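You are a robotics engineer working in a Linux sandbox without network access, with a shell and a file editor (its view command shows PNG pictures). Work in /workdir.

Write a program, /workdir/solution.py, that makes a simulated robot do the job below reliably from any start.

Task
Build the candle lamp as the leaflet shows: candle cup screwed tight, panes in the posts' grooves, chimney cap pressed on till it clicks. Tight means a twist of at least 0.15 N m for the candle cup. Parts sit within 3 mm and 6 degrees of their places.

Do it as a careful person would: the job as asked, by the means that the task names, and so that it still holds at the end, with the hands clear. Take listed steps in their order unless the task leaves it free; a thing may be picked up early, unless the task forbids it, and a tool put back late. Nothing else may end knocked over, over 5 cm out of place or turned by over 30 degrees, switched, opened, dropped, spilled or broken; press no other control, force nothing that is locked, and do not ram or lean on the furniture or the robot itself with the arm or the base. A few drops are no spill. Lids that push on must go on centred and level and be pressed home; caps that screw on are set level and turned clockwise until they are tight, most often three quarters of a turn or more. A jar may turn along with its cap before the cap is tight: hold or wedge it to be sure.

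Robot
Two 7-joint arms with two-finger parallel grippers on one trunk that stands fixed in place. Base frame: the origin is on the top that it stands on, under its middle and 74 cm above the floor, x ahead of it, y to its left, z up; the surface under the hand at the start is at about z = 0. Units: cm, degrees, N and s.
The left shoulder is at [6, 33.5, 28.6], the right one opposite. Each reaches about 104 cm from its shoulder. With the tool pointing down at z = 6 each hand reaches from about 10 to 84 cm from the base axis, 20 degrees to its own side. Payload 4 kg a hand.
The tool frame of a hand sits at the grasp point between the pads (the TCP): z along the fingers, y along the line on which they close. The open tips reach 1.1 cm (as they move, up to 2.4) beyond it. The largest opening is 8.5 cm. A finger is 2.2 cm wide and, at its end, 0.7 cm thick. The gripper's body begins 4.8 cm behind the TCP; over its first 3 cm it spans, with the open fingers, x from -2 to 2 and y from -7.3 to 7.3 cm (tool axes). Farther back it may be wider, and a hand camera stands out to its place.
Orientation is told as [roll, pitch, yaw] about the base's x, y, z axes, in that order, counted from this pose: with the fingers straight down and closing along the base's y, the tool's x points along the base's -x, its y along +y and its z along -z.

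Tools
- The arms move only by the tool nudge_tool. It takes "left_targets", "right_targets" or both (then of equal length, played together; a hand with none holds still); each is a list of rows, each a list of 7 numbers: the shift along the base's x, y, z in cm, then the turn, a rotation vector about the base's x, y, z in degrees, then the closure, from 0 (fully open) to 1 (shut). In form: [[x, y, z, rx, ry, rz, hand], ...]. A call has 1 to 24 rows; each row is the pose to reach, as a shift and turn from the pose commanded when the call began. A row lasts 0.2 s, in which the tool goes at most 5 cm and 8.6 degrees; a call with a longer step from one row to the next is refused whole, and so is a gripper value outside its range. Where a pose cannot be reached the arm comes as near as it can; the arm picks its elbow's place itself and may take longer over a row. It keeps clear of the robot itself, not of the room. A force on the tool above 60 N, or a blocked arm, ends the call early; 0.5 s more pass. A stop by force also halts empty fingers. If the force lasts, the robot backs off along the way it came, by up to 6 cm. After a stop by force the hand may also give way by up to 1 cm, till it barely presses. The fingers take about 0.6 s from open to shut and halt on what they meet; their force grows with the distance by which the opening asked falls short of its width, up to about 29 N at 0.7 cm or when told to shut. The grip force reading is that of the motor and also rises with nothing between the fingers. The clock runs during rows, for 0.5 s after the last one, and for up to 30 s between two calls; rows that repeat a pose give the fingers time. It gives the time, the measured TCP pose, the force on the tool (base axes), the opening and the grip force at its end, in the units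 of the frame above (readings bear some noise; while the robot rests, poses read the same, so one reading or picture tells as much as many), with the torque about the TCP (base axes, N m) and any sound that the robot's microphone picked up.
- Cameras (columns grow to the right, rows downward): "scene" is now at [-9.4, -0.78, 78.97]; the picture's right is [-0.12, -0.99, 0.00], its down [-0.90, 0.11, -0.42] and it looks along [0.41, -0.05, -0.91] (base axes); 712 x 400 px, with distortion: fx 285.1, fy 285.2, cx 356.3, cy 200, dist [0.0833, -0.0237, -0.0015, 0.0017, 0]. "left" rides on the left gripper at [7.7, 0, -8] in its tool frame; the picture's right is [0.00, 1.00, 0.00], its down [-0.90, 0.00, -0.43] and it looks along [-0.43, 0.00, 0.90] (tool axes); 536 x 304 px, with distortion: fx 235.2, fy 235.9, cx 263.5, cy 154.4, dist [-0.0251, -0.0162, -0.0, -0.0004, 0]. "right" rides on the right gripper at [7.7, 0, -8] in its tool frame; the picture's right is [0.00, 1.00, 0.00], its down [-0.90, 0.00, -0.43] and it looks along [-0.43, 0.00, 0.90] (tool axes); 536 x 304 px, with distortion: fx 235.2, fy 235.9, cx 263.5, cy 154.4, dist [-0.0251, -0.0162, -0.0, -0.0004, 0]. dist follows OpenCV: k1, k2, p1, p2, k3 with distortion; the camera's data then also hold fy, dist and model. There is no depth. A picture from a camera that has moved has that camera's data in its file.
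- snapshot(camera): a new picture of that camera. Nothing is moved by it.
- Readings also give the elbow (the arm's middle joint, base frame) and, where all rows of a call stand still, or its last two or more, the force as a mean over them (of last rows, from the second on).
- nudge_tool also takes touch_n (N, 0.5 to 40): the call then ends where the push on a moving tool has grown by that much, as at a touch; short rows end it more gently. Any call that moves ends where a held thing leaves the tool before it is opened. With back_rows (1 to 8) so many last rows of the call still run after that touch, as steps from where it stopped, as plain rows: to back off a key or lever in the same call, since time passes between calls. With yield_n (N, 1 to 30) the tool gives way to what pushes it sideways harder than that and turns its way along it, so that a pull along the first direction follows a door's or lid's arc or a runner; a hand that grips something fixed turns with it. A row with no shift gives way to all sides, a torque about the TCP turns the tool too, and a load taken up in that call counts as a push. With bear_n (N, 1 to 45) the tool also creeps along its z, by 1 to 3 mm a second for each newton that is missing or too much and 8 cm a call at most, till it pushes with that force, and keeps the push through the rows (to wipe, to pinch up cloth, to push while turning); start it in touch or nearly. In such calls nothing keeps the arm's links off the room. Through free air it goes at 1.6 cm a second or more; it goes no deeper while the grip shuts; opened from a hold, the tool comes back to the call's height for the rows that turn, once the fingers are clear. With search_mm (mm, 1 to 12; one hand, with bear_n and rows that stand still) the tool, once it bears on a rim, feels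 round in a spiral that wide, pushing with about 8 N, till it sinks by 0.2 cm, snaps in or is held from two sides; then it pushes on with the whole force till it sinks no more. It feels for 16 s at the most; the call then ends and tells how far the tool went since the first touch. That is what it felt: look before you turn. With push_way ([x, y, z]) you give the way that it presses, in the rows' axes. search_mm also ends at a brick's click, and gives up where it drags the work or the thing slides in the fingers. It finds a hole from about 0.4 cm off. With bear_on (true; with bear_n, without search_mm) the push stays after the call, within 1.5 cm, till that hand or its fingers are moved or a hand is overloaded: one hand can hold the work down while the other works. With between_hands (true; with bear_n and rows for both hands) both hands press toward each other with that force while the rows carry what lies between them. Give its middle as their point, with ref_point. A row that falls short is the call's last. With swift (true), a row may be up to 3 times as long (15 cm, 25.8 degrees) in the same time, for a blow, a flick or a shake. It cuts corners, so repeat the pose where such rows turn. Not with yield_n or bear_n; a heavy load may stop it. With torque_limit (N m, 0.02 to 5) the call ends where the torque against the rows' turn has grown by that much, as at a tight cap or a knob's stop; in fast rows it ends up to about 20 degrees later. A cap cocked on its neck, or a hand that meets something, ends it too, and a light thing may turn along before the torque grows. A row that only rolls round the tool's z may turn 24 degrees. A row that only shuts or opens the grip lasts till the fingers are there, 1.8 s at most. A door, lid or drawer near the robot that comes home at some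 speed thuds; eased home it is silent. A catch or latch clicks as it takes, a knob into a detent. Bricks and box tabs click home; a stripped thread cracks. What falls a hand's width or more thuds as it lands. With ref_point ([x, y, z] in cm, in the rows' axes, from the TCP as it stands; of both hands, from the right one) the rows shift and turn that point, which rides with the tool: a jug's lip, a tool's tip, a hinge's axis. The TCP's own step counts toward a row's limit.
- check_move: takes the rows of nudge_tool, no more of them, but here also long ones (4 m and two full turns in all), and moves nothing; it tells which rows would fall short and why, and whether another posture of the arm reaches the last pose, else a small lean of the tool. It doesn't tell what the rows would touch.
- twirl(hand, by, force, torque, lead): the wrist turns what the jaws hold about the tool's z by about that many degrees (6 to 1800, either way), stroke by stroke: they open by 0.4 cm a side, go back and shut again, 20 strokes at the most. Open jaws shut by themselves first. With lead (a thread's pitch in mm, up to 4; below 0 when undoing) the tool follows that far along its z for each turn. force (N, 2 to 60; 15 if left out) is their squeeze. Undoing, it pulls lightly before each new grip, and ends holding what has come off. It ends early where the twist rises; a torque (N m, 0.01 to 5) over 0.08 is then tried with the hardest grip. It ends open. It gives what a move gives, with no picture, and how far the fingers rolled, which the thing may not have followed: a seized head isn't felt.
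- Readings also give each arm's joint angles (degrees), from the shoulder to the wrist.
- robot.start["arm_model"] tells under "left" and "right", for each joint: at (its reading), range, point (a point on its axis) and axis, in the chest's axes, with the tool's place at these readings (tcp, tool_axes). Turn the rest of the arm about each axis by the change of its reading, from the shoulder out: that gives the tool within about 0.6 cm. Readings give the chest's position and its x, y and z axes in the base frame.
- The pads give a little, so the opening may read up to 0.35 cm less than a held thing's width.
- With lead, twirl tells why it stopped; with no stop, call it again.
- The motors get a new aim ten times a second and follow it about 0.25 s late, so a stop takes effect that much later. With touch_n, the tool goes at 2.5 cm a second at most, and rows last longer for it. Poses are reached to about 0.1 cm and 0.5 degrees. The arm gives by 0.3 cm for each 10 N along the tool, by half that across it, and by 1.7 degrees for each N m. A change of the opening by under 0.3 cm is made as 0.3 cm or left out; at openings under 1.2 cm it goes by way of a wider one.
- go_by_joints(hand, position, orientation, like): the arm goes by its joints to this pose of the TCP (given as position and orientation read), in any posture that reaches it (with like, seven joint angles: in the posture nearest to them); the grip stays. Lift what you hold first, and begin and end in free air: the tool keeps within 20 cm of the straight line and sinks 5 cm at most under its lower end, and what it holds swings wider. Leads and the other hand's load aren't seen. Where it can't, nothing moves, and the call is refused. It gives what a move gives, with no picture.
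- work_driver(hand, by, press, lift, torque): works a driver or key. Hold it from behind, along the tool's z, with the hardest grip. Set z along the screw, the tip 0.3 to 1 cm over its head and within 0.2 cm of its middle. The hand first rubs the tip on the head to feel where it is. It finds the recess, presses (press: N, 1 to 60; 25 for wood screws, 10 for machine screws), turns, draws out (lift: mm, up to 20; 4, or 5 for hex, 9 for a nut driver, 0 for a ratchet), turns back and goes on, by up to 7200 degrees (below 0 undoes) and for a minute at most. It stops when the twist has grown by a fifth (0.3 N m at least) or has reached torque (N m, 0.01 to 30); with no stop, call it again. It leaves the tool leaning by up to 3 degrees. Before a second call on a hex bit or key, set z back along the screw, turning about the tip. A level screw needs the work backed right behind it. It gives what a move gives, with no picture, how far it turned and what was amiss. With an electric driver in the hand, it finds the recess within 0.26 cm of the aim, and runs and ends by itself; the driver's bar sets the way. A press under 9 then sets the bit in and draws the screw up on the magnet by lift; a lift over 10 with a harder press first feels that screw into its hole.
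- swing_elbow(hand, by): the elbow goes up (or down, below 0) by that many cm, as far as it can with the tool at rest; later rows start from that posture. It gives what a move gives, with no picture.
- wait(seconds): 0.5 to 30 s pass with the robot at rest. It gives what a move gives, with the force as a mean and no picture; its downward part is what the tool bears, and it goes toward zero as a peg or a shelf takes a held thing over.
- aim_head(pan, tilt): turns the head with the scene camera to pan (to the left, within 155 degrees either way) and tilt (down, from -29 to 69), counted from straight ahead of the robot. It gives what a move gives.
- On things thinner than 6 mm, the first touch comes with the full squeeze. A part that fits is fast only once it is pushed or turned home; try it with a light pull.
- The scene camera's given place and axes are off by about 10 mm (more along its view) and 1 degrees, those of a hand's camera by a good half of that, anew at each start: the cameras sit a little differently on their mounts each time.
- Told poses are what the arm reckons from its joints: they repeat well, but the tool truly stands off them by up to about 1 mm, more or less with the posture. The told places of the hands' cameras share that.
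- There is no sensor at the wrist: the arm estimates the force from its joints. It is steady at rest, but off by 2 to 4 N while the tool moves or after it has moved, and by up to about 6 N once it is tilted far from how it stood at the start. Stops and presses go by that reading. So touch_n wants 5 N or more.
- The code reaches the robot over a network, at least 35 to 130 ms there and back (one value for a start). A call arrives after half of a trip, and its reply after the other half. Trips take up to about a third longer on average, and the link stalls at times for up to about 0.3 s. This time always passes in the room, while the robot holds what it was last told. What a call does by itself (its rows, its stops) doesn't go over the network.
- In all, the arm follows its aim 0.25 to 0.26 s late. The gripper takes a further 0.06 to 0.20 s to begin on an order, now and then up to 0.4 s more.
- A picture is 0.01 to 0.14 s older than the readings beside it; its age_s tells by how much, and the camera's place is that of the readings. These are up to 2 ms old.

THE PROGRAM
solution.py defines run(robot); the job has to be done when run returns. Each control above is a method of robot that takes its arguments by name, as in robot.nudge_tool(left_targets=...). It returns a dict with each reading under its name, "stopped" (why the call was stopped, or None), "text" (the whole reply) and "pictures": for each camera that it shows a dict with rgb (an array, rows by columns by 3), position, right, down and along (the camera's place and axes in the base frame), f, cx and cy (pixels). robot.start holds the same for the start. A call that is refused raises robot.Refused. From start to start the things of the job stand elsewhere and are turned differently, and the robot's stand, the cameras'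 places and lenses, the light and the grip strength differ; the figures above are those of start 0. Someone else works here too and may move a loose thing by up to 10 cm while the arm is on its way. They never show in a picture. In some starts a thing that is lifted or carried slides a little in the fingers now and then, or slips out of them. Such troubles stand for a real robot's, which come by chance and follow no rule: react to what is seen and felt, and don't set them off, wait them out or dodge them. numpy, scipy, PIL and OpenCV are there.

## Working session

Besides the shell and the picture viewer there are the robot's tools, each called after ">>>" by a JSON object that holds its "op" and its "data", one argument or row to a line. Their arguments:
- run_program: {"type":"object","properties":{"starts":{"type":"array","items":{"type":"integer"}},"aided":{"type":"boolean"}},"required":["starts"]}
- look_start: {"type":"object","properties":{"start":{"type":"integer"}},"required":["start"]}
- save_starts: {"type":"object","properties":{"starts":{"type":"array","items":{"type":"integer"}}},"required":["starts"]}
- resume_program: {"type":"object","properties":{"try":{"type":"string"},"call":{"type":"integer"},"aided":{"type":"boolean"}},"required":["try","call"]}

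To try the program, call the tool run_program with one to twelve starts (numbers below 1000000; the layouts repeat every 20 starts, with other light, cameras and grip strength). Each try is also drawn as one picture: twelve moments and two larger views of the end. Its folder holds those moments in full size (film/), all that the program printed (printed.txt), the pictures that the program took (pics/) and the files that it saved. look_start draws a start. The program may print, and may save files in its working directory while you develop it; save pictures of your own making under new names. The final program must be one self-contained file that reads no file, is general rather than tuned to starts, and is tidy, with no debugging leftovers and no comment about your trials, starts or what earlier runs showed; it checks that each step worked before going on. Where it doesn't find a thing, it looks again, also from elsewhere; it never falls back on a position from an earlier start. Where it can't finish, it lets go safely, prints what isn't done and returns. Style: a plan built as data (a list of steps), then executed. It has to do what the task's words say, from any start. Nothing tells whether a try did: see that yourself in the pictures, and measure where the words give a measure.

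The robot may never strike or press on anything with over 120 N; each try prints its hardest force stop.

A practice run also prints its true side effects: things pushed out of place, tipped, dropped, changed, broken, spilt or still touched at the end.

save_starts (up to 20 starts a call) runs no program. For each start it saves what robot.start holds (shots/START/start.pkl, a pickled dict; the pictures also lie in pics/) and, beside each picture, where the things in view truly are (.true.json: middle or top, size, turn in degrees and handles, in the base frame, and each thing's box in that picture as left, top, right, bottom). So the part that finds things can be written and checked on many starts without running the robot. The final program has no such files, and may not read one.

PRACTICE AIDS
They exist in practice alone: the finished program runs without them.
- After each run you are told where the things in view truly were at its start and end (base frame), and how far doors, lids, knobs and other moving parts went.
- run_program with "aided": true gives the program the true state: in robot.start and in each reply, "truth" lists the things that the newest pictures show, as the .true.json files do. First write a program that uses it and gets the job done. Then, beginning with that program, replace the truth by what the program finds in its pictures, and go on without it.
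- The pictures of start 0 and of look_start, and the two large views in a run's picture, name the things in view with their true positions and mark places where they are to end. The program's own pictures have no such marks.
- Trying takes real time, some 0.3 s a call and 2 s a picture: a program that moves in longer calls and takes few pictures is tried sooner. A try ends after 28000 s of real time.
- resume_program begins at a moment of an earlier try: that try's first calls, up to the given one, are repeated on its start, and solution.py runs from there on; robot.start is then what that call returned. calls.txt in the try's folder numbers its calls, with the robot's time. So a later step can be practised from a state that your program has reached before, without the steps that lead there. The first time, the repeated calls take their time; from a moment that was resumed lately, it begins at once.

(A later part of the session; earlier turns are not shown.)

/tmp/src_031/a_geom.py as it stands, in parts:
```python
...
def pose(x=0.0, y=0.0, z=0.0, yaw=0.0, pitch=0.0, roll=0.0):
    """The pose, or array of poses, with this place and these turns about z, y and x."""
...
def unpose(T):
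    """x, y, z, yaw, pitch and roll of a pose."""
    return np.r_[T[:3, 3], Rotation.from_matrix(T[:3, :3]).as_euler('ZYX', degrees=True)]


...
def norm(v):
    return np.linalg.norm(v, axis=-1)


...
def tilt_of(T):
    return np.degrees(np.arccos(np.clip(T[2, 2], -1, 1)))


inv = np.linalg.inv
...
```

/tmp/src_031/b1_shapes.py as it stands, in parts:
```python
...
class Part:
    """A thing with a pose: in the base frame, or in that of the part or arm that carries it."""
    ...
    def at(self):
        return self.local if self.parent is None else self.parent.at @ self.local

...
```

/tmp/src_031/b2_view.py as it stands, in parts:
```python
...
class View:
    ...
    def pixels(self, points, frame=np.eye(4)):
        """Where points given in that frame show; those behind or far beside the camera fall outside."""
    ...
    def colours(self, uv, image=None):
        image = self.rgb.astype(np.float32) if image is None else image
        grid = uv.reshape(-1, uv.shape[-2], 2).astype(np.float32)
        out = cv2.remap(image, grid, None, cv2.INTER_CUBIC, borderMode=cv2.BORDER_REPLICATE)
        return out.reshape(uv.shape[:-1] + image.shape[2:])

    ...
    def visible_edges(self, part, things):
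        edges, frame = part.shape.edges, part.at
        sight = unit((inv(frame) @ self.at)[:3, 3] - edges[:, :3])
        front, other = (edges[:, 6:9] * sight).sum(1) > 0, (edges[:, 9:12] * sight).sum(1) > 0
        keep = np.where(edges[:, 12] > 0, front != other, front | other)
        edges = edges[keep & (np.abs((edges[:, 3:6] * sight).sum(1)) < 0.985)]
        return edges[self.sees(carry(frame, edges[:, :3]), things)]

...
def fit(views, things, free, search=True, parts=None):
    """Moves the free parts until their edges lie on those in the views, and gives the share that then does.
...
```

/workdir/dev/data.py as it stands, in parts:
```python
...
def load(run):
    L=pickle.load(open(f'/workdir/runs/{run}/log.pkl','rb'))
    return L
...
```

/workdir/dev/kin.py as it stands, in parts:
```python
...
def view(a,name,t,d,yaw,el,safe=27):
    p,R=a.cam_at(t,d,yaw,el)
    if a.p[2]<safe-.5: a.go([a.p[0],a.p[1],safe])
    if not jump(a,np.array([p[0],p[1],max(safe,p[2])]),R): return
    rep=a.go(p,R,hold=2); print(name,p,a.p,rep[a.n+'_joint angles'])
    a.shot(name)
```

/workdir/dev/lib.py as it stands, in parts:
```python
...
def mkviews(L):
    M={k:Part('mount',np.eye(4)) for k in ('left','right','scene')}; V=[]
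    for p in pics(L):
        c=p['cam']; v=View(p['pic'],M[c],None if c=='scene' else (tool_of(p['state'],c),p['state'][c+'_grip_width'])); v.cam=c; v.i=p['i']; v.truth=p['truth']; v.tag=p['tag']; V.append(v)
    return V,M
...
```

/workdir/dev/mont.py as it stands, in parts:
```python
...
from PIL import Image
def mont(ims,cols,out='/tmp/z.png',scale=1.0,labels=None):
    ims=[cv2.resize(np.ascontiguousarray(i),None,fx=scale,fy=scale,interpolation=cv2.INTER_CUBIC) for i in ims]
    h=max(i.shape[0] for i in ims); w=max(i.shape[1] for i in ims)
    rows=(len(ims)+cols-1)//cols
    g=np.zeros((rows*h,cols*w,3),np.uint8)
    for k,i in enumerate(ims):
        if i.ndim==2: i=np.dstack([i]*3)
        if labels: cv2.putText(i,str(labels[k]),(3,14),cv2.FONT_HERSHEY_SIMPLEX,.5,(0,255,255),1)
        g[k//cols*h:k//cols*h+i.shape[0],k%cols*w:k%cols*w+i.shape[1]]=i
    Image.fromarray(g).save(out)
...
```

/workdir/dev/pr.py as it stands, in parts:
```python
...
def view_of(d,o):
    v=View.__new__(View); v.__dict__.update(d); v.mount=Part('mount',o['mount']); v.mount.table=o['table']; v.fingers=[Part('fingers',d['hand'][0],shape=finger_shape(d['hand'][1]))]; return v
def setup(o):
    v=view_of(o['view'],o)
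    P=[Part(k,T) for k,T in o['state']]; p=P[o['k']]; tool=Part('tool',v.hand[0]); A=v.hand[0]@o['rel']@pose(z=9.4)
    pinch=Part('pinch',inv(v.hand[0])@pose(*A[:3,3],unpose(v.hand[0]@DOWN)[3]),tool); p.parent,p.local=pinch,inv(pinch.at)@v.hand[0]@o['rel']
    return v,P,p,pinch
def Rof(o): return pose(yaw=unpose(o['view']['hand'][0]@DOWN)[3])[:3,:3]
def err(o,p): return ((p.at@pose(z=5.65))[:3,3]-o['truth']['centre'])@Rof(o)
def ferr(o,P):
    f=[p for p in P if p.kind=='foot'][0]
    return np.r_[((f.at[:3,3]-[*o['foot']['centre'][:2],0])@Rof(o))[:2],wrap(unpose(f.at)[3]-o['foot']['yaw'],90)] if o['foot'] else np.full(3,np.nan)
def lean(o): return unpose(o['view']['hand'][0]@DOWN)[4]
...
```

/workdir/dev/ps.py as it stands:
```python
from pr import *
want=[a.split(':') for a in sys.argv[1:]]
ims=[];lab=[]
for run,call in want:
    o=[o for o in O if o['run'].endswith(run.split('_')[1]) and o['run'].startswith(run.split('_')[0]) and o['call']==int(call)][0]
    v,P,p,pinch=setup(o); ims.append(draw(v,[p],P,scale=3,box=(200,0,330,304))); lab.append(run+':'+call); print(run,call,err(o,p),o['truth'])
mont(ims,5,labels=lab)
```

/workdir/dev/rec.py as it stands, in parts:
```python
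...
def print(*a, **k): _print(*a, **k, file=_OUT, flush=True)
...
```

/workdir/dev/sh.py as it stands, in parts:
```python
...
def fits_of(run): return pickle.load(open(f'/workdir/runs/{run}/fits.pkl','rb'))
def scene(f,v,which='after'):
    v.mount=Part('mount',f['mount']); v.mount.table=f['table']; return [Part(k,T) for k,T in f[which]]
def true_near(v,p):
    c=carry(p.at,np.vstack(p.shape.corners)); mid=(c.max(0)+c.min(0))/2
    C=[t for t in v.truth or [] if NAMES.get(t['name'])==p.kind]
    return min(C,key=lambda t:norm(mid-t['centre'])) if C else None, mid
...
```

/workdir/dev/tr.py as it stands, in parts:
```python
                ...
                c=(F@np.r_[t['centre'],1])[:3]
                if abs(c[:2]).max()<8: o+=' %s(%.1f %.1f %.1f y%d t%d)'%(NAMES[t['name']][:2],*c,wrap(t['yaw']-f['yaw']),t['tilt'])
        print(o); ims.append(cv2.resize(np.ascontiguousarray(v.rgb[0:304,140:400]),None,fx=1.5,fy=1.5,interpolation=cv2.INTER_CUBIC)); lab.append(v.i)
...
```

```bash
cd /workdir/dev && cat > pu.py <<'EOF'
from pr import *
def near_side(v,p): return np.sign((inv(p.at)@v.at)[0,3])
rows=[]
S=[o for o in O if o['n']==1 and o['peek'] and o['truth']['tilt']<2][int(sys.argv[1])::3][:36]
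for z in (0,11.3):
  ims=[]
  for o in S:
    v,P,p,pinch=setup(o); fit([v],P,{pinch:[0,.05,0,0,0,.3]}); e=err(o,p)
    uv=v.pixels(np.array([[near_side(v,p)*3.55,0,z]]),p.at)[0]
    g=np.stack(np.meshgrid(np.arange(-8,8,.2),np.arange(-16,16,.2)),-1)+uv
    im=v.colours(g).clip(0,255); im=(255*(im/255)**.75).astype(np.uint8); im[80,:15]=(0,255,255); im[80,-15:]=(0,255,255); im[:,0]=0
    cv2.putText(im,'%.1f %.1f'%(e[0],e[2]),(2,12),0,.4,(255,255,255)); ims.append(im)
  rows+= [np.hstack(ims[:18]),np.hstack(ims[18:])]
cv2.imwrite('/tmp/z.png',cv2.resize(np.vstack(rows)[...,::-1],None,fx=1.3,fy=1.3))
EOF
python pu.py 0
```

```text
(no output)
```

View /tmp/z.png

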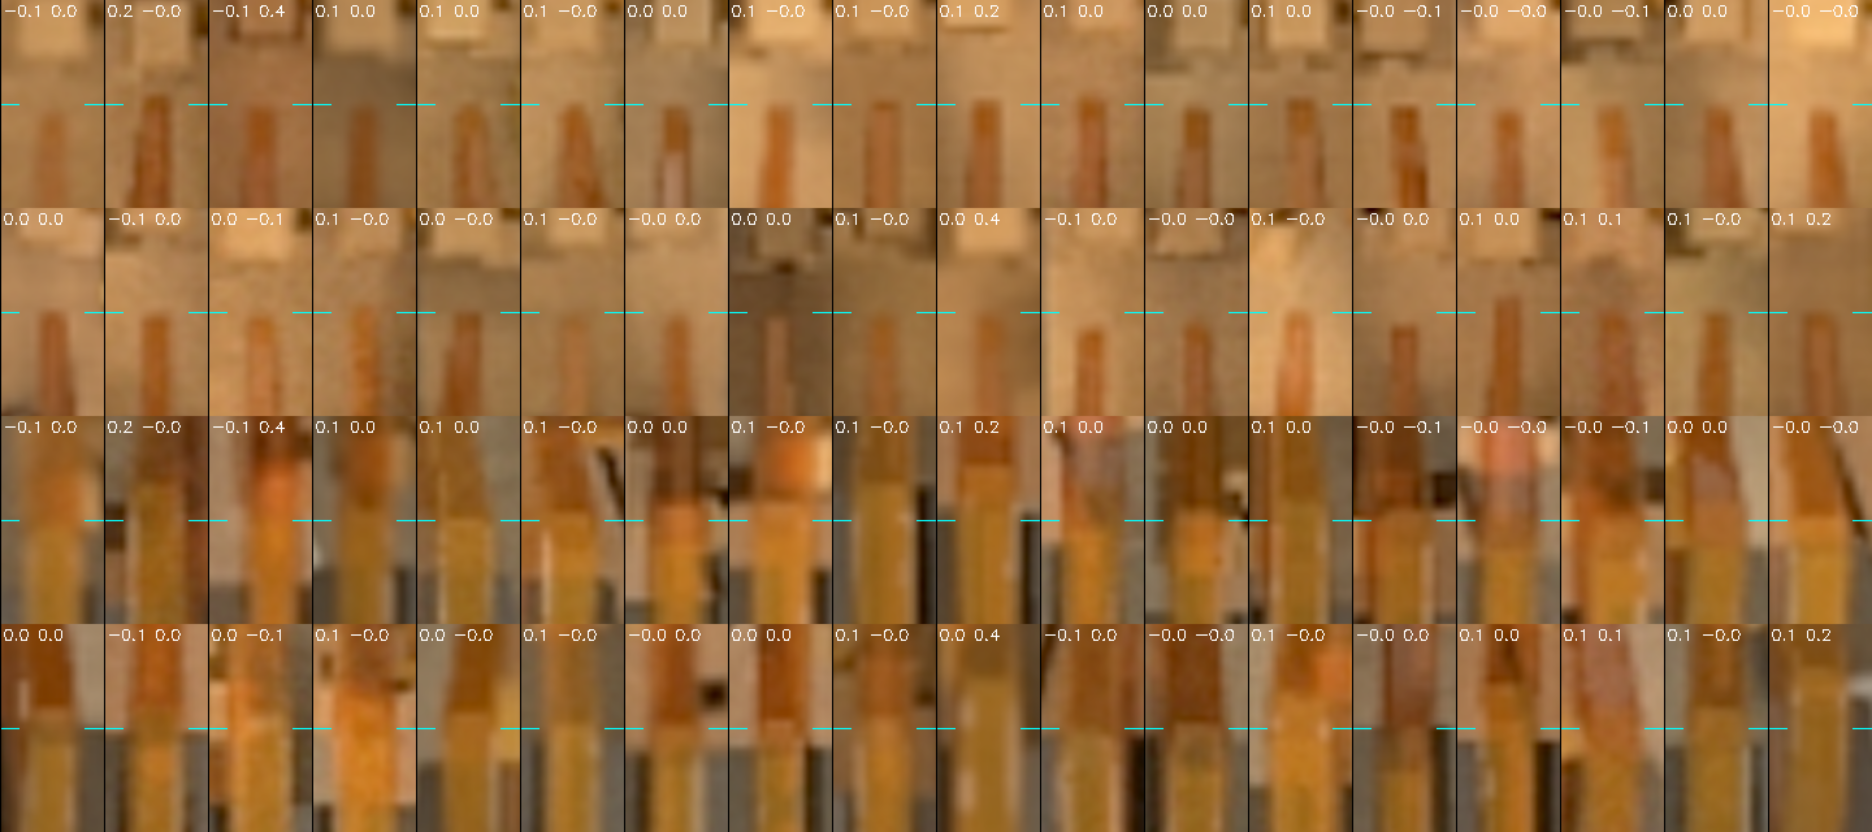

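```bash
cd /workdir/dev && cat > pv.py <<'EOF'
from sh import *
run,call=sys.argv[1],int(sys.argv[2])
L=load(run); V={v.i:v for v in mkviews(L)[0]}; G=[f for f in fits_of(run) if f['call']==call]; v=V[call]; P=scene(G[0],v); ims=[]
for post in P:
    if post.kind=='post':
        n=len(v.visible_edges(Part('post ends',post.at),P)); print(post.at[:3,3],n,true_near(v,post)[0]['tilt'])
        if n>60:
            for st in pose(pitch=[0, -3, -6, -3, 0, 0], roll=[0, 0, 0, 3, 3, 6]):
                e=Part('post ends',post.at@st); s=fit([v],P,{e:[0.03, 0.03, 0, 0.5, 0.7, 0.7]}); s2=fit([v],P,{e:[0.03, 0.03, 0, 0.5, 0.7, 0.7]},parts=[e]); print('  ',round(s,2),round(s2,2),unpose(inv(post.at)@e.at))
EOF
python pv.py 031_start70 229
```

```text
[ 24.98 -39.92   0.9 ] 1 5
[ 26.74 -31.91   0.9 ] 35 0
[ 34.75 -33.66   0.9 ] 110 0
   0.0 0.71 [ 0.01 -0.02  0.    0.12 -0.14 -0.51]
   0.0 0.51 [ 0.08  0.02  0.    1.04 -0.39  1.4 ]
   0.0 0.28 [ 0.13  0.    0.01  0.3  -5.79 -0.51]
   0.0 0.38 [ 0.1   0.08  0.01  1.08 -1.53  3.52]
   0.0 0.6 [-0.01  0.02  0.   -0.03  0.83  2.64]
   0.0 0.62 [-0.    0.1   0.01  0.99  0.82  4.71]
[ 32.99 -41.67   0.9 ] 111 5
   0.0 0.3 [ 0.03 -0.04  0.   -0.18  1.3   0.77]
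   0.0 0.25 [ 0.03 -0.05  0.    0.09 -1.75  0.37]
   0.0 0.22 [ 0.02 -0.05  0.    0.02 -7.66 -0.23]
   0.0 0.18 [ 0.02 -0.    0.    1.2  -1.57  3.39]
   0.0 0.28 [ 0.01  0.01  0.   -0.19 -0.12  3.43]
   0.0 0.5 [ 0.02  0.01  0.   -0.2  -0.15  5.24]
```

```bash
cd /workdir/dev && cat > pw.py <<'EOF'
from sh import *
R=[]
for d in sorted(sum((glob.glob(f'/workdir/runs/{r}_start*') for r in sys.argv[1:]),[])):
    run=d.split('/')[-1]
    L=load(run); V={v.i:v for v in mkviews(L)[0]}; F=[f for f in fits_of(run) if f['tag'].startswith('pane')]
    for call in sorted({f['call'] for f in F}):
        G=[f for f in F if f['call']==call]; v=V[call]
        if G[0]['free']!=['foot'] or any(f['free']==['pinch'] for f in G): continue
        P=scene([f for f in G if f['free']==['foot']][-1],v)
        for post in P:
            if post.kind=='post':
                n=len(v.visible_edges(Part('post ends',post.at),P)); t=true_near(v,post)[0]
                if n>60 and t:
                    r=[]
                    for st in pose(pitch=[0, -3, -6, -3, 0, 0], roll=[0, 0, 0, 3, 3, 6]):
                        e=Part('post ends',post.at@st); s=fit([v],P,{e:[0.03, 0.03, 0, 0.5, 0.7, 0.7]},parts=[e]); r.append((s,tilt_of(e.at)))
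                    R.append(dict(run=run,call=call,held=v.hand[1]<.5,n=n,true=t['tilt'],r=np.array(r),d=norm((post.at-v.hand[0])[:2,3]),side=(inv(v.hand[0])@post.at@pose(z=12))[:3,3]))
pickle.dump(R,open('/tmp/lean%s.pkl'%sys.argv[1],'wb'))
EOF
(python pw.py 030 & python pw.py 031 & wait); cat > px.py <<'EOF'
import pickle,numpy as np
np.set_printoptions(precision=2,suppress=True,linewidth=200)
R=pickle.load(open('/tmp/lean030.pkl','rb'))+pickle.load(open('/tmp/lean031.pkl','rb')); print(len(R))
for r in R:
    a=r['r']; k=(a[:,0]-.08*(np.arange(6)>0)).argmax()
    if (a[k,1]>2.5 or r['true']>1) and not (r['run'].endswith(('70','71')) and r['call']>260): print(r['run'],r['call'],'held' if r['held'] else 'free',r['n'],r['side'],'true',r['true'],a[0],a[k])
EOF
python px.py
```

```text
580
031_start70 229 held 111 [ 4.07  0.08 -0.03] true 5 [0.3  1.51] [0.5  5.24]
031_start70 232 free 104 [-4.06  0.08  7.87] true 5 [0.53 1.28] [0.76 4.66]
031_start70 232 free 92 [4.14 0.12 7.89] true 5 [0.24 1.07] [0.7  4.89]
031_start70 245 held 137 [4.61 7.86 2.16] true 3 [0.37 1.64] [0.69 3.41]
031_start70 245 held 117 [ 4.27 -0.33  2.14] true 10 [0.33 0.96] [0.33 0.96]
031_start70 248 free 142 [ 4.58  7.85 10.03] true 4 [0.46 0.81] [0.63 4.  ]
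031_start70 248 free 105 [ 4.25 -0.35 10.04] true 7 [0.31 1.11] [0.53 7.  ]
```

```bash
cd /workdir/dev && cat > py1.py <<'EOF'
from pr import *
def tip_offset(view,pane,dbg=False):
    near=np.sign((inv(pane.at)@view.at)[0,3]); shifts=np.arange(-2.5,2.5,.02)
    x,y=np.meshgrid(near*(3.55+shifts),[-.45,0,.45])
    c=np.log(view.colours(view.pixels(np.stack([x,y,0*x],-1),pane.at)).clip(0)+6)
    amber=c[...,0]-c[...,2]
    line=amber[1]-np.maximum(amber[0],amber[2])*.5-np.minimum(amber[0],amber[2])*.5
    k=np.arange(-30,31)*.02; ker=np.sign(k)*np.exp(-(k/.35)**2); ker/=ker.clip(0).sum()
    step=np.convolve(line,ker,'same'); step[:30]=step[-30:]=0
    i=step.argmax()
    return shifts[i],step[i],np.max(np.where(abs(shifts-shifts[i])>.4,step,0))
if __name__=='__main__':
    R=[]
    for o in O:
        if o['peek']:
            v,P,p,pinch=setup(o); fit([v],P,{pinch:[0,.05,0,0,0,.3]}); e=err(o,p); f=ferr(o,P); d,s,s2=tip_offset(v,p)
            # base x of R is opposite to the camera side
            sg=np.sign((Rof(o).T@(v.at-v.hand[0])[:3,3])[0])
            res=e[0]+sg*d
            if abs(res)>.15 or s<.15 or s2>.6*s: print(o['run'],o['call'],o['n'],'lean %.0f'%lean(o),e,o['truth']['tilt'],'d %.2f res %.2f step %.2f second %.2f'%(d,res,s,s2))
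            if o['n']==1 and abs(e[2])<.15 and o['truth']['tilt']<2 and abs(res)<.4 and abs(f[0])<.5: R.append([e[0],f[0],res,res-f[0],e[0]-f[0],s])
    R=np.array(R); print(len(R),sg,R.mean(0),R.std(0)); print(np.corrcoef(R.T))
EOF
python py1.py
```

```text
029_start27 242 1 lean -16 [-0.01  0.   -0.03] 0 d 0.00 res -0.01 step 0.43 second 0.30
029_start31 231 1 lean 0 [-0.03 -0.1   0.03] 0 d -0.08 res 0.05 step 0.60 second 0.38
029_start38 383 1 lean 0 [ 0.09 -0.1   0.06] 0 d -0.02 res 0.11 step 0.70 second 0.49
029_start38 400 1 lean -0 [ 0.   -0.08  0.01] 0 d -0.04 res 0.04 step 0.88 second 0.57
029_start39 253 1 lean 0 [ 0.02 -0.02  0.01] 0 d 0.00 res 0.02 step 0.59 second 0.37
030_start29 250 1 lean 0 [-0.03 -0.04  0.02] 0 d -0.06 res 0.03 step 0.81 second 0.57
030_start30 206 1 lean 0 [-0.06 -0.08  0.02] 0 d -0.22 res 0.16 step 0.99 second 0.41
030_start30 223 1 lean 0 [ 0.11 -0.01 -0.03] 0 d -0.06 res 0.17 step 0.66 second 0.53
030_start38 336 1 lean 24 [-0.04  0.07  0.06] 0 d 0.76 res -0.80 step 0.94 second 0.17
030_start41 274 1 lean 0 [-0.01 -0.01 -0.06] 0 d -0.04 res 0.03 step 1.02 second 0.65
030_start42 226 1 lean -32 [ 0.01 -0.02 -0.02] 0 d 1.14 res -1.13 step 0.30 second 0.30
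030_start42 245 1 lean 0 [ 0.15 -0.04 -0.  ] 0 d 0.02 res 0.13 step 0.51 second 0.31
030_start44 256 1 lean -1 [ 0.06  0.02 -0.05] 0 d -0.12 res 0.18 step 0.82 second 0.36
030_start45 280 1 lean -15 [ 0.01 -0.02 -0.01] 1 d -1.10 res 1.11 step 0.25 second 0.24
030_start46 251 1 lean -16 [-0.01  0.03 -0.03] 0 d 1.52 res -1.53 step 0.42 second 0.31
030_start46 269 1 lean 0 [0.03 0.   0.03] 0 d 0.00 res 0.03 step 0.63 second 0.47
030_start48 231 1 lean -16 [ 0.04 -0.03 -0.06] 0 d -0.12 res 0.16 step 0.48 second 0.25
030_start48 283 1 lean 0 [-0.09 -0.01  0.03] 0 d -0.08 res -0.01 step 0.59 second 0.38
030_start52 274 1 lean -0 [-0.07 -0.04  0.09] 0 d -0.12 res 0.05 step 0.58 second 0.42
030_start53 241 1 lean 0 [-0.06  0.1   2.79] 1 d 0.48 res -0.54 step 0.89 second 0.24
030_start53 261 2 lean -0 [-0.02  0.04  2.85] 0 d 0.46 res -0.48 step 0.87 second 0.26
030_start53 280 3 lean -0 [-0.03  0.05  2.82] 0 d 0.50 res -0.53 step 0.83 second 0.35
030_start53 299 4 lean -0 [-0.01  0.11  2.78] 1 d 0.46 res -0.47 step 0.76 second 0.16
030_start53 318 5 lean 0 [-0.05  0.06  2.75] 0 d 0.42 res -0.47 step 0.81 second 0.27
030_start53 338 6 lean -0 [-0.07  0.04  2.71] 1 d 0.42 res -0.49 step 0.65 second 0.30
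030_start53 357 7 lean -0 [-0.07  0.07  2.72] 0 d 0.36 res -0.43 step 0.72 second 0.23
030_start53 368 8 lean -0 [-0.24  0.1   2.64] 3 d -0.02 res -0.22 step 0.48 second 0.11
030_start53 407 1 lean 0 [ 0.02 -0.   -0.02] 0 d 0.00 res 0.02 step 0.67 second 0.43
031_start60 239 1 lean -8 [ 0.04  0.05 -0.01] 0 d -0.04 res 0.08 step 0.47 second 0.34
031_start60 260 1 lean 1 [-0.04  0.03 -0.03] 0 d 0.02 res -0.06 step 0.39 second 0.38
031_start60 278 1 lean 0 [0.01 0.09 0.03] 0 d 0.72 res -0.71 step 0.43 second 0.19
031_start69 237 1 lean 0 [-0.04 -0.02 -0.03] 0 d -0.08 res 0.04 step 0.53 second 0.44
031_start69 257 1 lean 1 [-0.01  0.03  0.01] 0 d -0.16 res 0.15 step 0.72 second 0.32
031_start70 239 1 lean 0 [ 0.1   0.15 -0.04] 0 d -0.96 res 1.06 step 0.48 second 0.43
031_start70 274 1 lean -16 [0.25 0.13 0.02] 0 d -0.04 res 0.29 step 0.67 second 0.17
031_start70 287 3 lean -16 [ 0.2   0.19 -0.03] 0 d -0.10 res 0.30 step 0.56 second 0.17
031_start70 295 5 lean -16 [ 0.24  0.11 -0.03] 0 d -0.04 res 0.28 step 0.56 second 0.11
031_start70 306 7 lean -16 [ 0.19  0.14 -0.03] 0 d -0.04 res 0.23 step 0.45 second 0.27
031_start71 234 1 lean 0 [ 0.16  0.09 -0.03] 0 d -0.04 res 0.20 step 0.84 second 0.28
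031_start71 269 1 lean 0 [ 0.14 -0.02  0.03] 0 d 0.14 res -0.00 step 0.53 second 0.43
031_start71 281 2 lean 0 [ 0.22  0.03 -0.04] 2 d 0.40 res -0.18 step 1.01 second 0.24
031_start71 292 3 lean -0 [ 0.26 -0.02 -0.03] 2 d 0.42 res -0.16 step 0.90 second 0.43
031_start71 303 4 lean 0 [ 0.45 -0.06  0.27] 8 d 1.12 res -0.67 step 1.27 second 0.16
031_start71 314 5 lean -0 [0.81 0.02 0.04] 15 d 1.88 res -1.07 step 0.59 second 0.44
031_start71 326 6 lean -0 [ 0.83  0.03 -0.09] 17 d 1.88 res -1.05 step 0.39 second 0.30
031_start71 337 7 lean 0 [ 0.98 -0.02 -0.14] 21 d 1.44 res -0.46 step 0.47 second 0.26
031_start71 349 8 lean -0 [ 1.09  0.07 -0.25] 24 d 1.52 res -0.43 step 0.64 second 0.05
031_start71 368 1 lean 0 [-1.    0.07 -0.92] 24 d -1.64 res 0.64 step 0.33 second 0.18
031_start71 386 2 lean 0 [-1.33  0.04 -1.28] 50 d -0.80 res -0.53 step 0.59 second 0.32
031_start74 222 1 lean 0 [0.   0.01 0.04] 0 d -0.08 res 0.08 step 0.59 second 0.36
031_start74 239 1 lean 1 [ 0.08 -0.05  1.99] 0 d 0.38 res -0.30 step 0.60 second 0.42
031_start74 255 1 lean 0 [ 0.12 -0.01  0.07] 0 d 0.04 res 0.08 step 0.57 second 0.41
031_start75 328 1 lean 0 [0.06 0.05 0.03] 0 d -0.10 res 0.16 step 0.50 second 0.23
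031_start75 345 1 lean 0 [ 0.06 -0.01  0.06] 0 d 0.00 res 0.06 step 0.60 second 0.58
031_start76 289 2 lean -40 [ 0.2  -0.1  -0.08] 1 d -0.02 res 0.22 step 1.31 second 0.15
031_start76 304 3 lean -40 [ 0.16 -0.09 -0.08] 1 d -0.02 res 0.18 step 1.27 second 0.20
031_start76 334 5 lean -40 [ 0.14 -0.05 -0.1 ] 1 d -0.02 res 0.16 step 1.15 second 0.34
031_start76 351 6 lean -40 [ 0.21 -0.07  0.01] 1 d -0.04 res 0.25 step 1.15 second 0.20
031_start77 246 1 lean -15 [-0.1   0.07  0.04] 0 d 1.16 res -1.26 step 0.52 second 0.17
031_start77 265 1 lean -0 [0.09 0.03 0.03] 0 d -0.06 res 0.15 step 0.78 second 0.29
031_start78 246 1 lean 0 [ 0.01 -0.04 -0.  ] 0 d -0.10 res 0.11 step 0.54 second 0.41
031_start78 300 1 lean -24 [0.12 0.01 0.01] 0 d 1.76 res -1.64 step 0.28 second 0.25
031_start79 228 1 lean -0 [ 0.04 -0.07  0.02] 0 d -0.12 res 0.16 step 0.73 second 0.30
031_start79 263 1 lean -16 [0.11 0.01 0.04] 0 d -0.14 res 0.25 step 0.67 second 0.15
104 -1.0 [0.03 0.   0.07 0.07 0.02 0.68] [0.07 0.07 0.07 0.06 0.08 0.17]
[[ 1.    0.42  0.47  0.05  0.58 -0.09]
 [ 0.42  1.    0.65 -0.44 -0.5  -0.  ]
 [ 0.47  0.65  1.    0.39 -0.13  0.14]
 [ 0.05 -0.44  0.39  1.    0.45  0.17]
 [ 0.58 -0.5  -0.13  0.45  1.   -0.08]
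 [-0.09 -0.    0.14  0.17 -0.08  1.  ]]
```

```bash
cd /workdir/dev && sed -i 's/box=(200,0,330,304)/box=(225,30,305,230)/; s/mont(ims,5/mont(ims,8/' ps.py && python ps.py 030_42:226 030_45:280 030_46:251 031_60:278 031_70:239 031_77:246 031_78:300 030_38:336 031_71:269 031_71:281 031_71:303 031_71:314 031_60:260 031_75:345 031_79:263 031_69:237 >/dev/null
```

```text
(no output)
```

View /tmp/z.png

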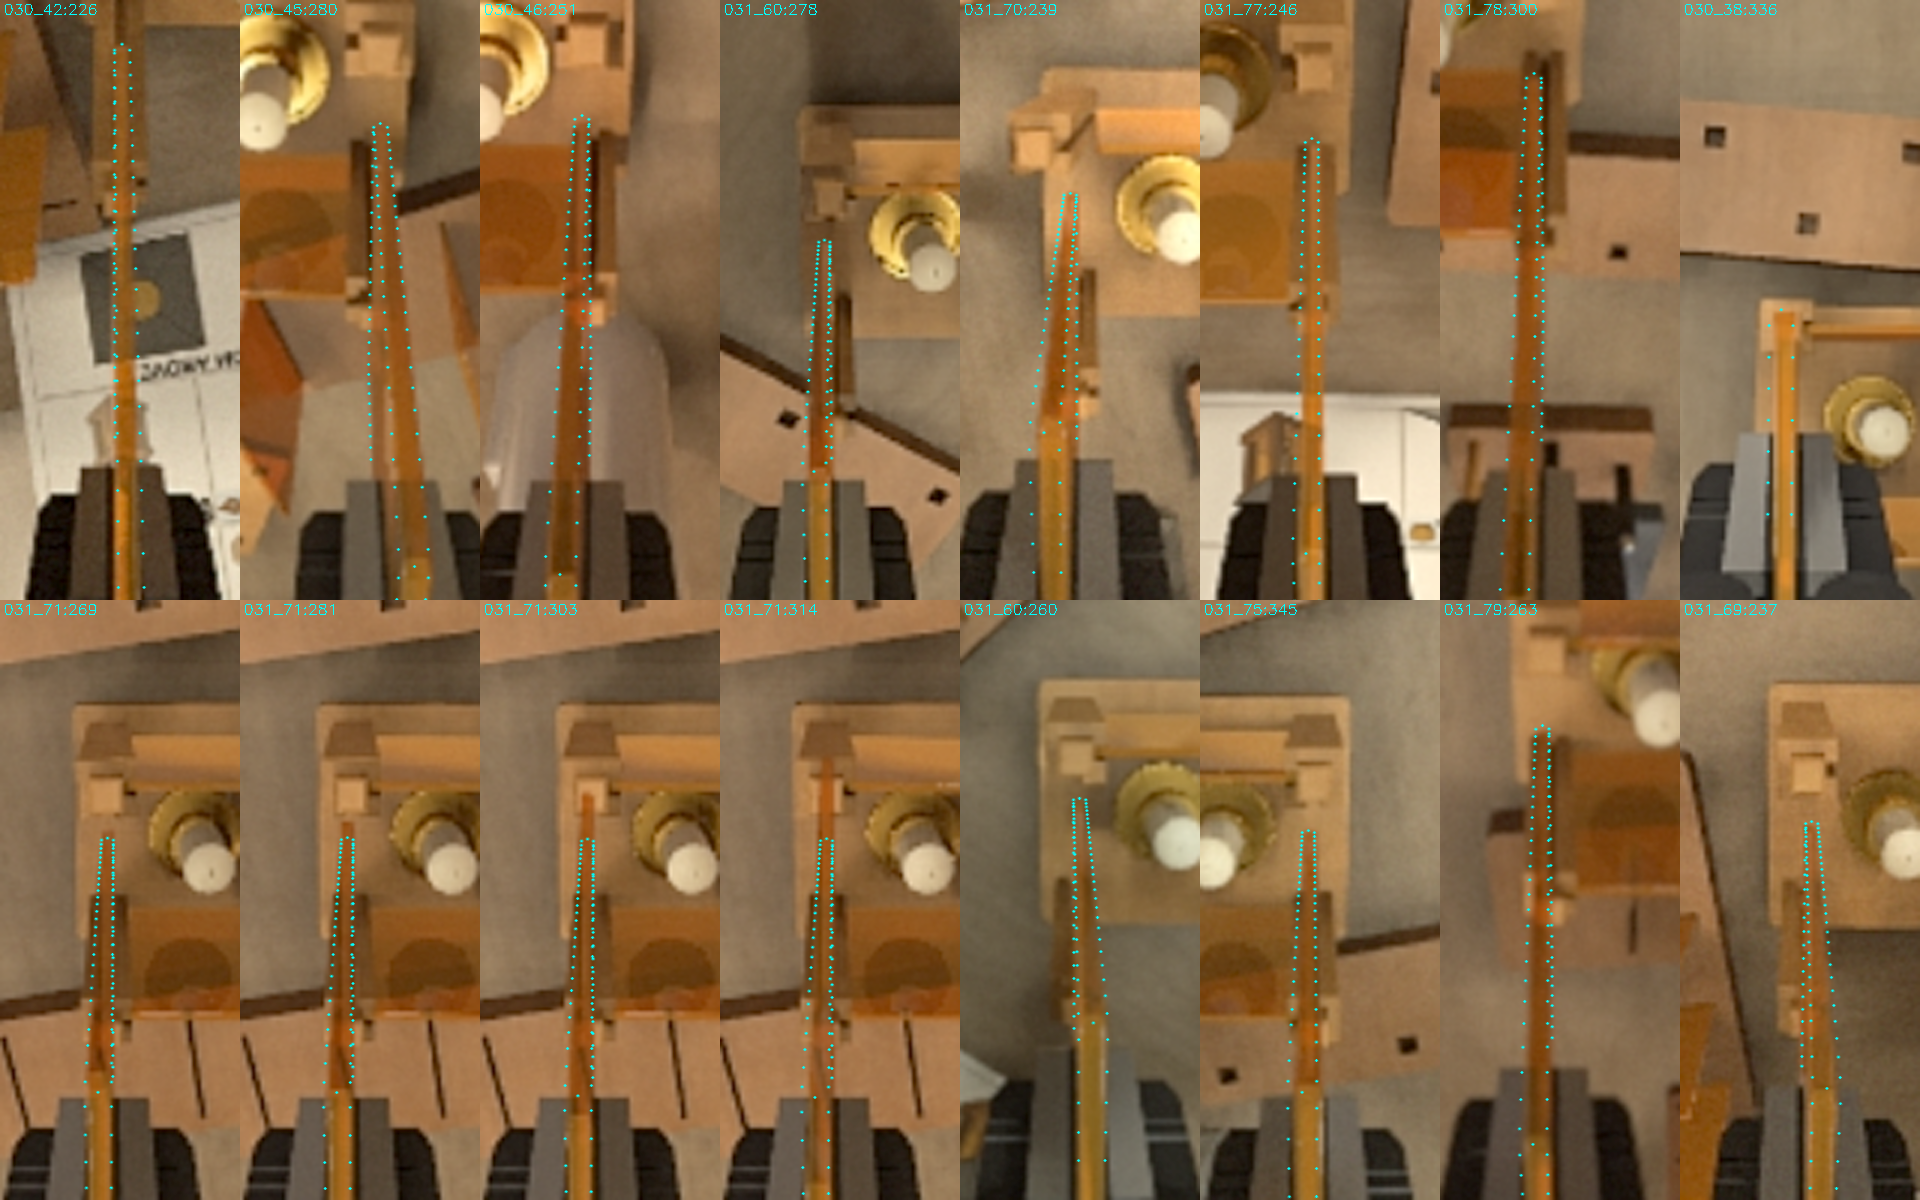

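```bash
cd /workdir/dev && cat > py2.py <<'EOF'
from pr import *
def end_offset(view,pane,far,z,reach=.5,w=.35,side=.45):
    near=np.sign((inv(pane.at)@view.at)[0,3])*(-1 if far else 1); shifts=np.arange(-reach-.6,reach+.61,.02)
    x,y=np.meshgrid(near*(3.55+shifts),[-side,0,side])
    c=np.log(view.colours(view.pixels(np.stack([x,y,0*x+z],-1),pane.at)).clip(0)+6)
    amber=c[...,0]-c[...,2]
    line=amber[1]-(amber[0]+amber[2])/2
    k=np.arange(-30,31)*.02; ker=np.sign(k)*np.exp(-(k/w)**2); ker/=ker.clip(0).sum()
    step=np.convolve(line,ker,'valid'); i=step.argmax()
    return shifts[30+i],step[i]
if __name__=='__main__':
    R=[]
    for o in O:
      if o['n']==1 and o['peek'] and o['truth']['tilt']<2 and o['foot'] and o['app']:
        v,P,p,pinch=setup(o); e=err(o,p); f=ferr(o,P)
        if abs(f[0])>.5 or (o['run'].endswith('70') and o['call']>230): continue
        a=o['app']; A=[Part(k,T) for k,T in a['state']]; q=A[o['k']]; va=view_of(a['view'],o)
        fit([va],A,{q:[0,.08,0,.5,0,1.5]})
        d,s=end_offset(va,q,True,11.3)
        # post tops
        foot=[t for t in P if t.kind=='foot'][0]; F=Part('f',foot.at); ends=[Part('post ends',inv(foot.at)@t.at,F) for t in P if t.kind=='post']
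        sh=fit([v],P,{F:[.1,.1,0,.3,0,0]},parts=ends); f2=((F.at[:3,3]-[*o['foot']['centre'][:2],0])@Rof(o))[:2]
        R.append([e[0],f[0],e[0]+d,f2[0],d,s,lean(o),f[1],f2[1],sh])
    R=np.array(R); pickle.dump(R,open('/tmp/R.pkl','wb')); print(len(R),R.mean(0),R.std(0))
    for n,x in dict(old=R[:,0]-R[:,1],top=R[:,2]-R[:,1],ends=R[:,0]-R[:,3],both=R[:,2]-R[:,3],half=(R[:,0]+R[:,2]-R[:,1]-R[:,3])/2).items(): print(n,x.mean().round(3),x.std().round(3),np.sort(x-x.mean())[[0,1,2,-3,-2,-1]])
    print(np.sort(R[:,5])[:10])
EOF
python py2.py
```

```text
117 [ 0.02  0.   -0.07  0.01 -0.09  0.51 -2.52 -0.01 -0.    0.6 ] [0.07 0.07 0.24 0.08 0.22 0.26 7.52 0.07 0.07 0.06]
old 0.02 0.078 [-0.2  -0.17 -0.15  0.16  0.22  0.22]
top -0.072 0.24 [-0.56 -0.4  -0.34  0.58  0.66  0.67]
ends 0.013 0.083 [-0.45 -0.19 -0.15  0.15  0.2   0.2 ]
both -0.078 0.24 [-0.53 -0.4  -0.38  0.61  0.66  0.66]
half -0.029 0.137 [-0.34 -0.25 -0.23  0.32  0.37  0.4 ]
[-0.05  0.01  0.02  0.03  0.06  0.08  0.08  0.13  0.14  0.15]
```

```bash
cd /workdir/dev && cat > pu2.py <<'EOF'
from pr import *
def near_side(v,p): return np.sign((inv(p.at)@v.at)[0,3])
rows=[[],[],[]]
S=[o for o in O if o['n']==1 and o['peek'] and o['truth']['tilt']<2 and o['app']][int(sys.argv[1])::3][:36]
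for o in S:
    e=err(o,setup(o)[2]); a=o['app']; A=[Part(k,T) for k,T in a['state']]; p=A[o['k']]; v=view_of(a['view'],o)
    for k,(sg,z) in enumerate(((1,1.6),(1,11.3),(-1,11.3))):
        uv=v.pixels(np.array([[sg*near_side(v,p)*3.55,0,z]]),p.at)[0]
        g=np.stack(np.meshgrid(np.arange(-8,8,.2),np.arange(-12,12,.2)),-1)+uv
        im=v.colours(g).clip(0,255); im=(255*(im/255)**.75).astype(np.uint8); im[60,:15]=(0,255,255); im[60,-15:]=(0,255,255); im[:,0]=0
        cv2.putText(im,'%.2f %d'%(e[0],lean(o)),(2,12),0,.4,(255,255,255)); rows[k].append(im)
cv2.imwrite('/tmp/z.png',cv2.resize(np.vstack([np.hstack(r[i:i+18]) for r in rows for i in (0,18)])[...,::-1],None,fx=1.3,fy=1.3))
EOF
python pu2.py 0
```

```text
(no output)
```

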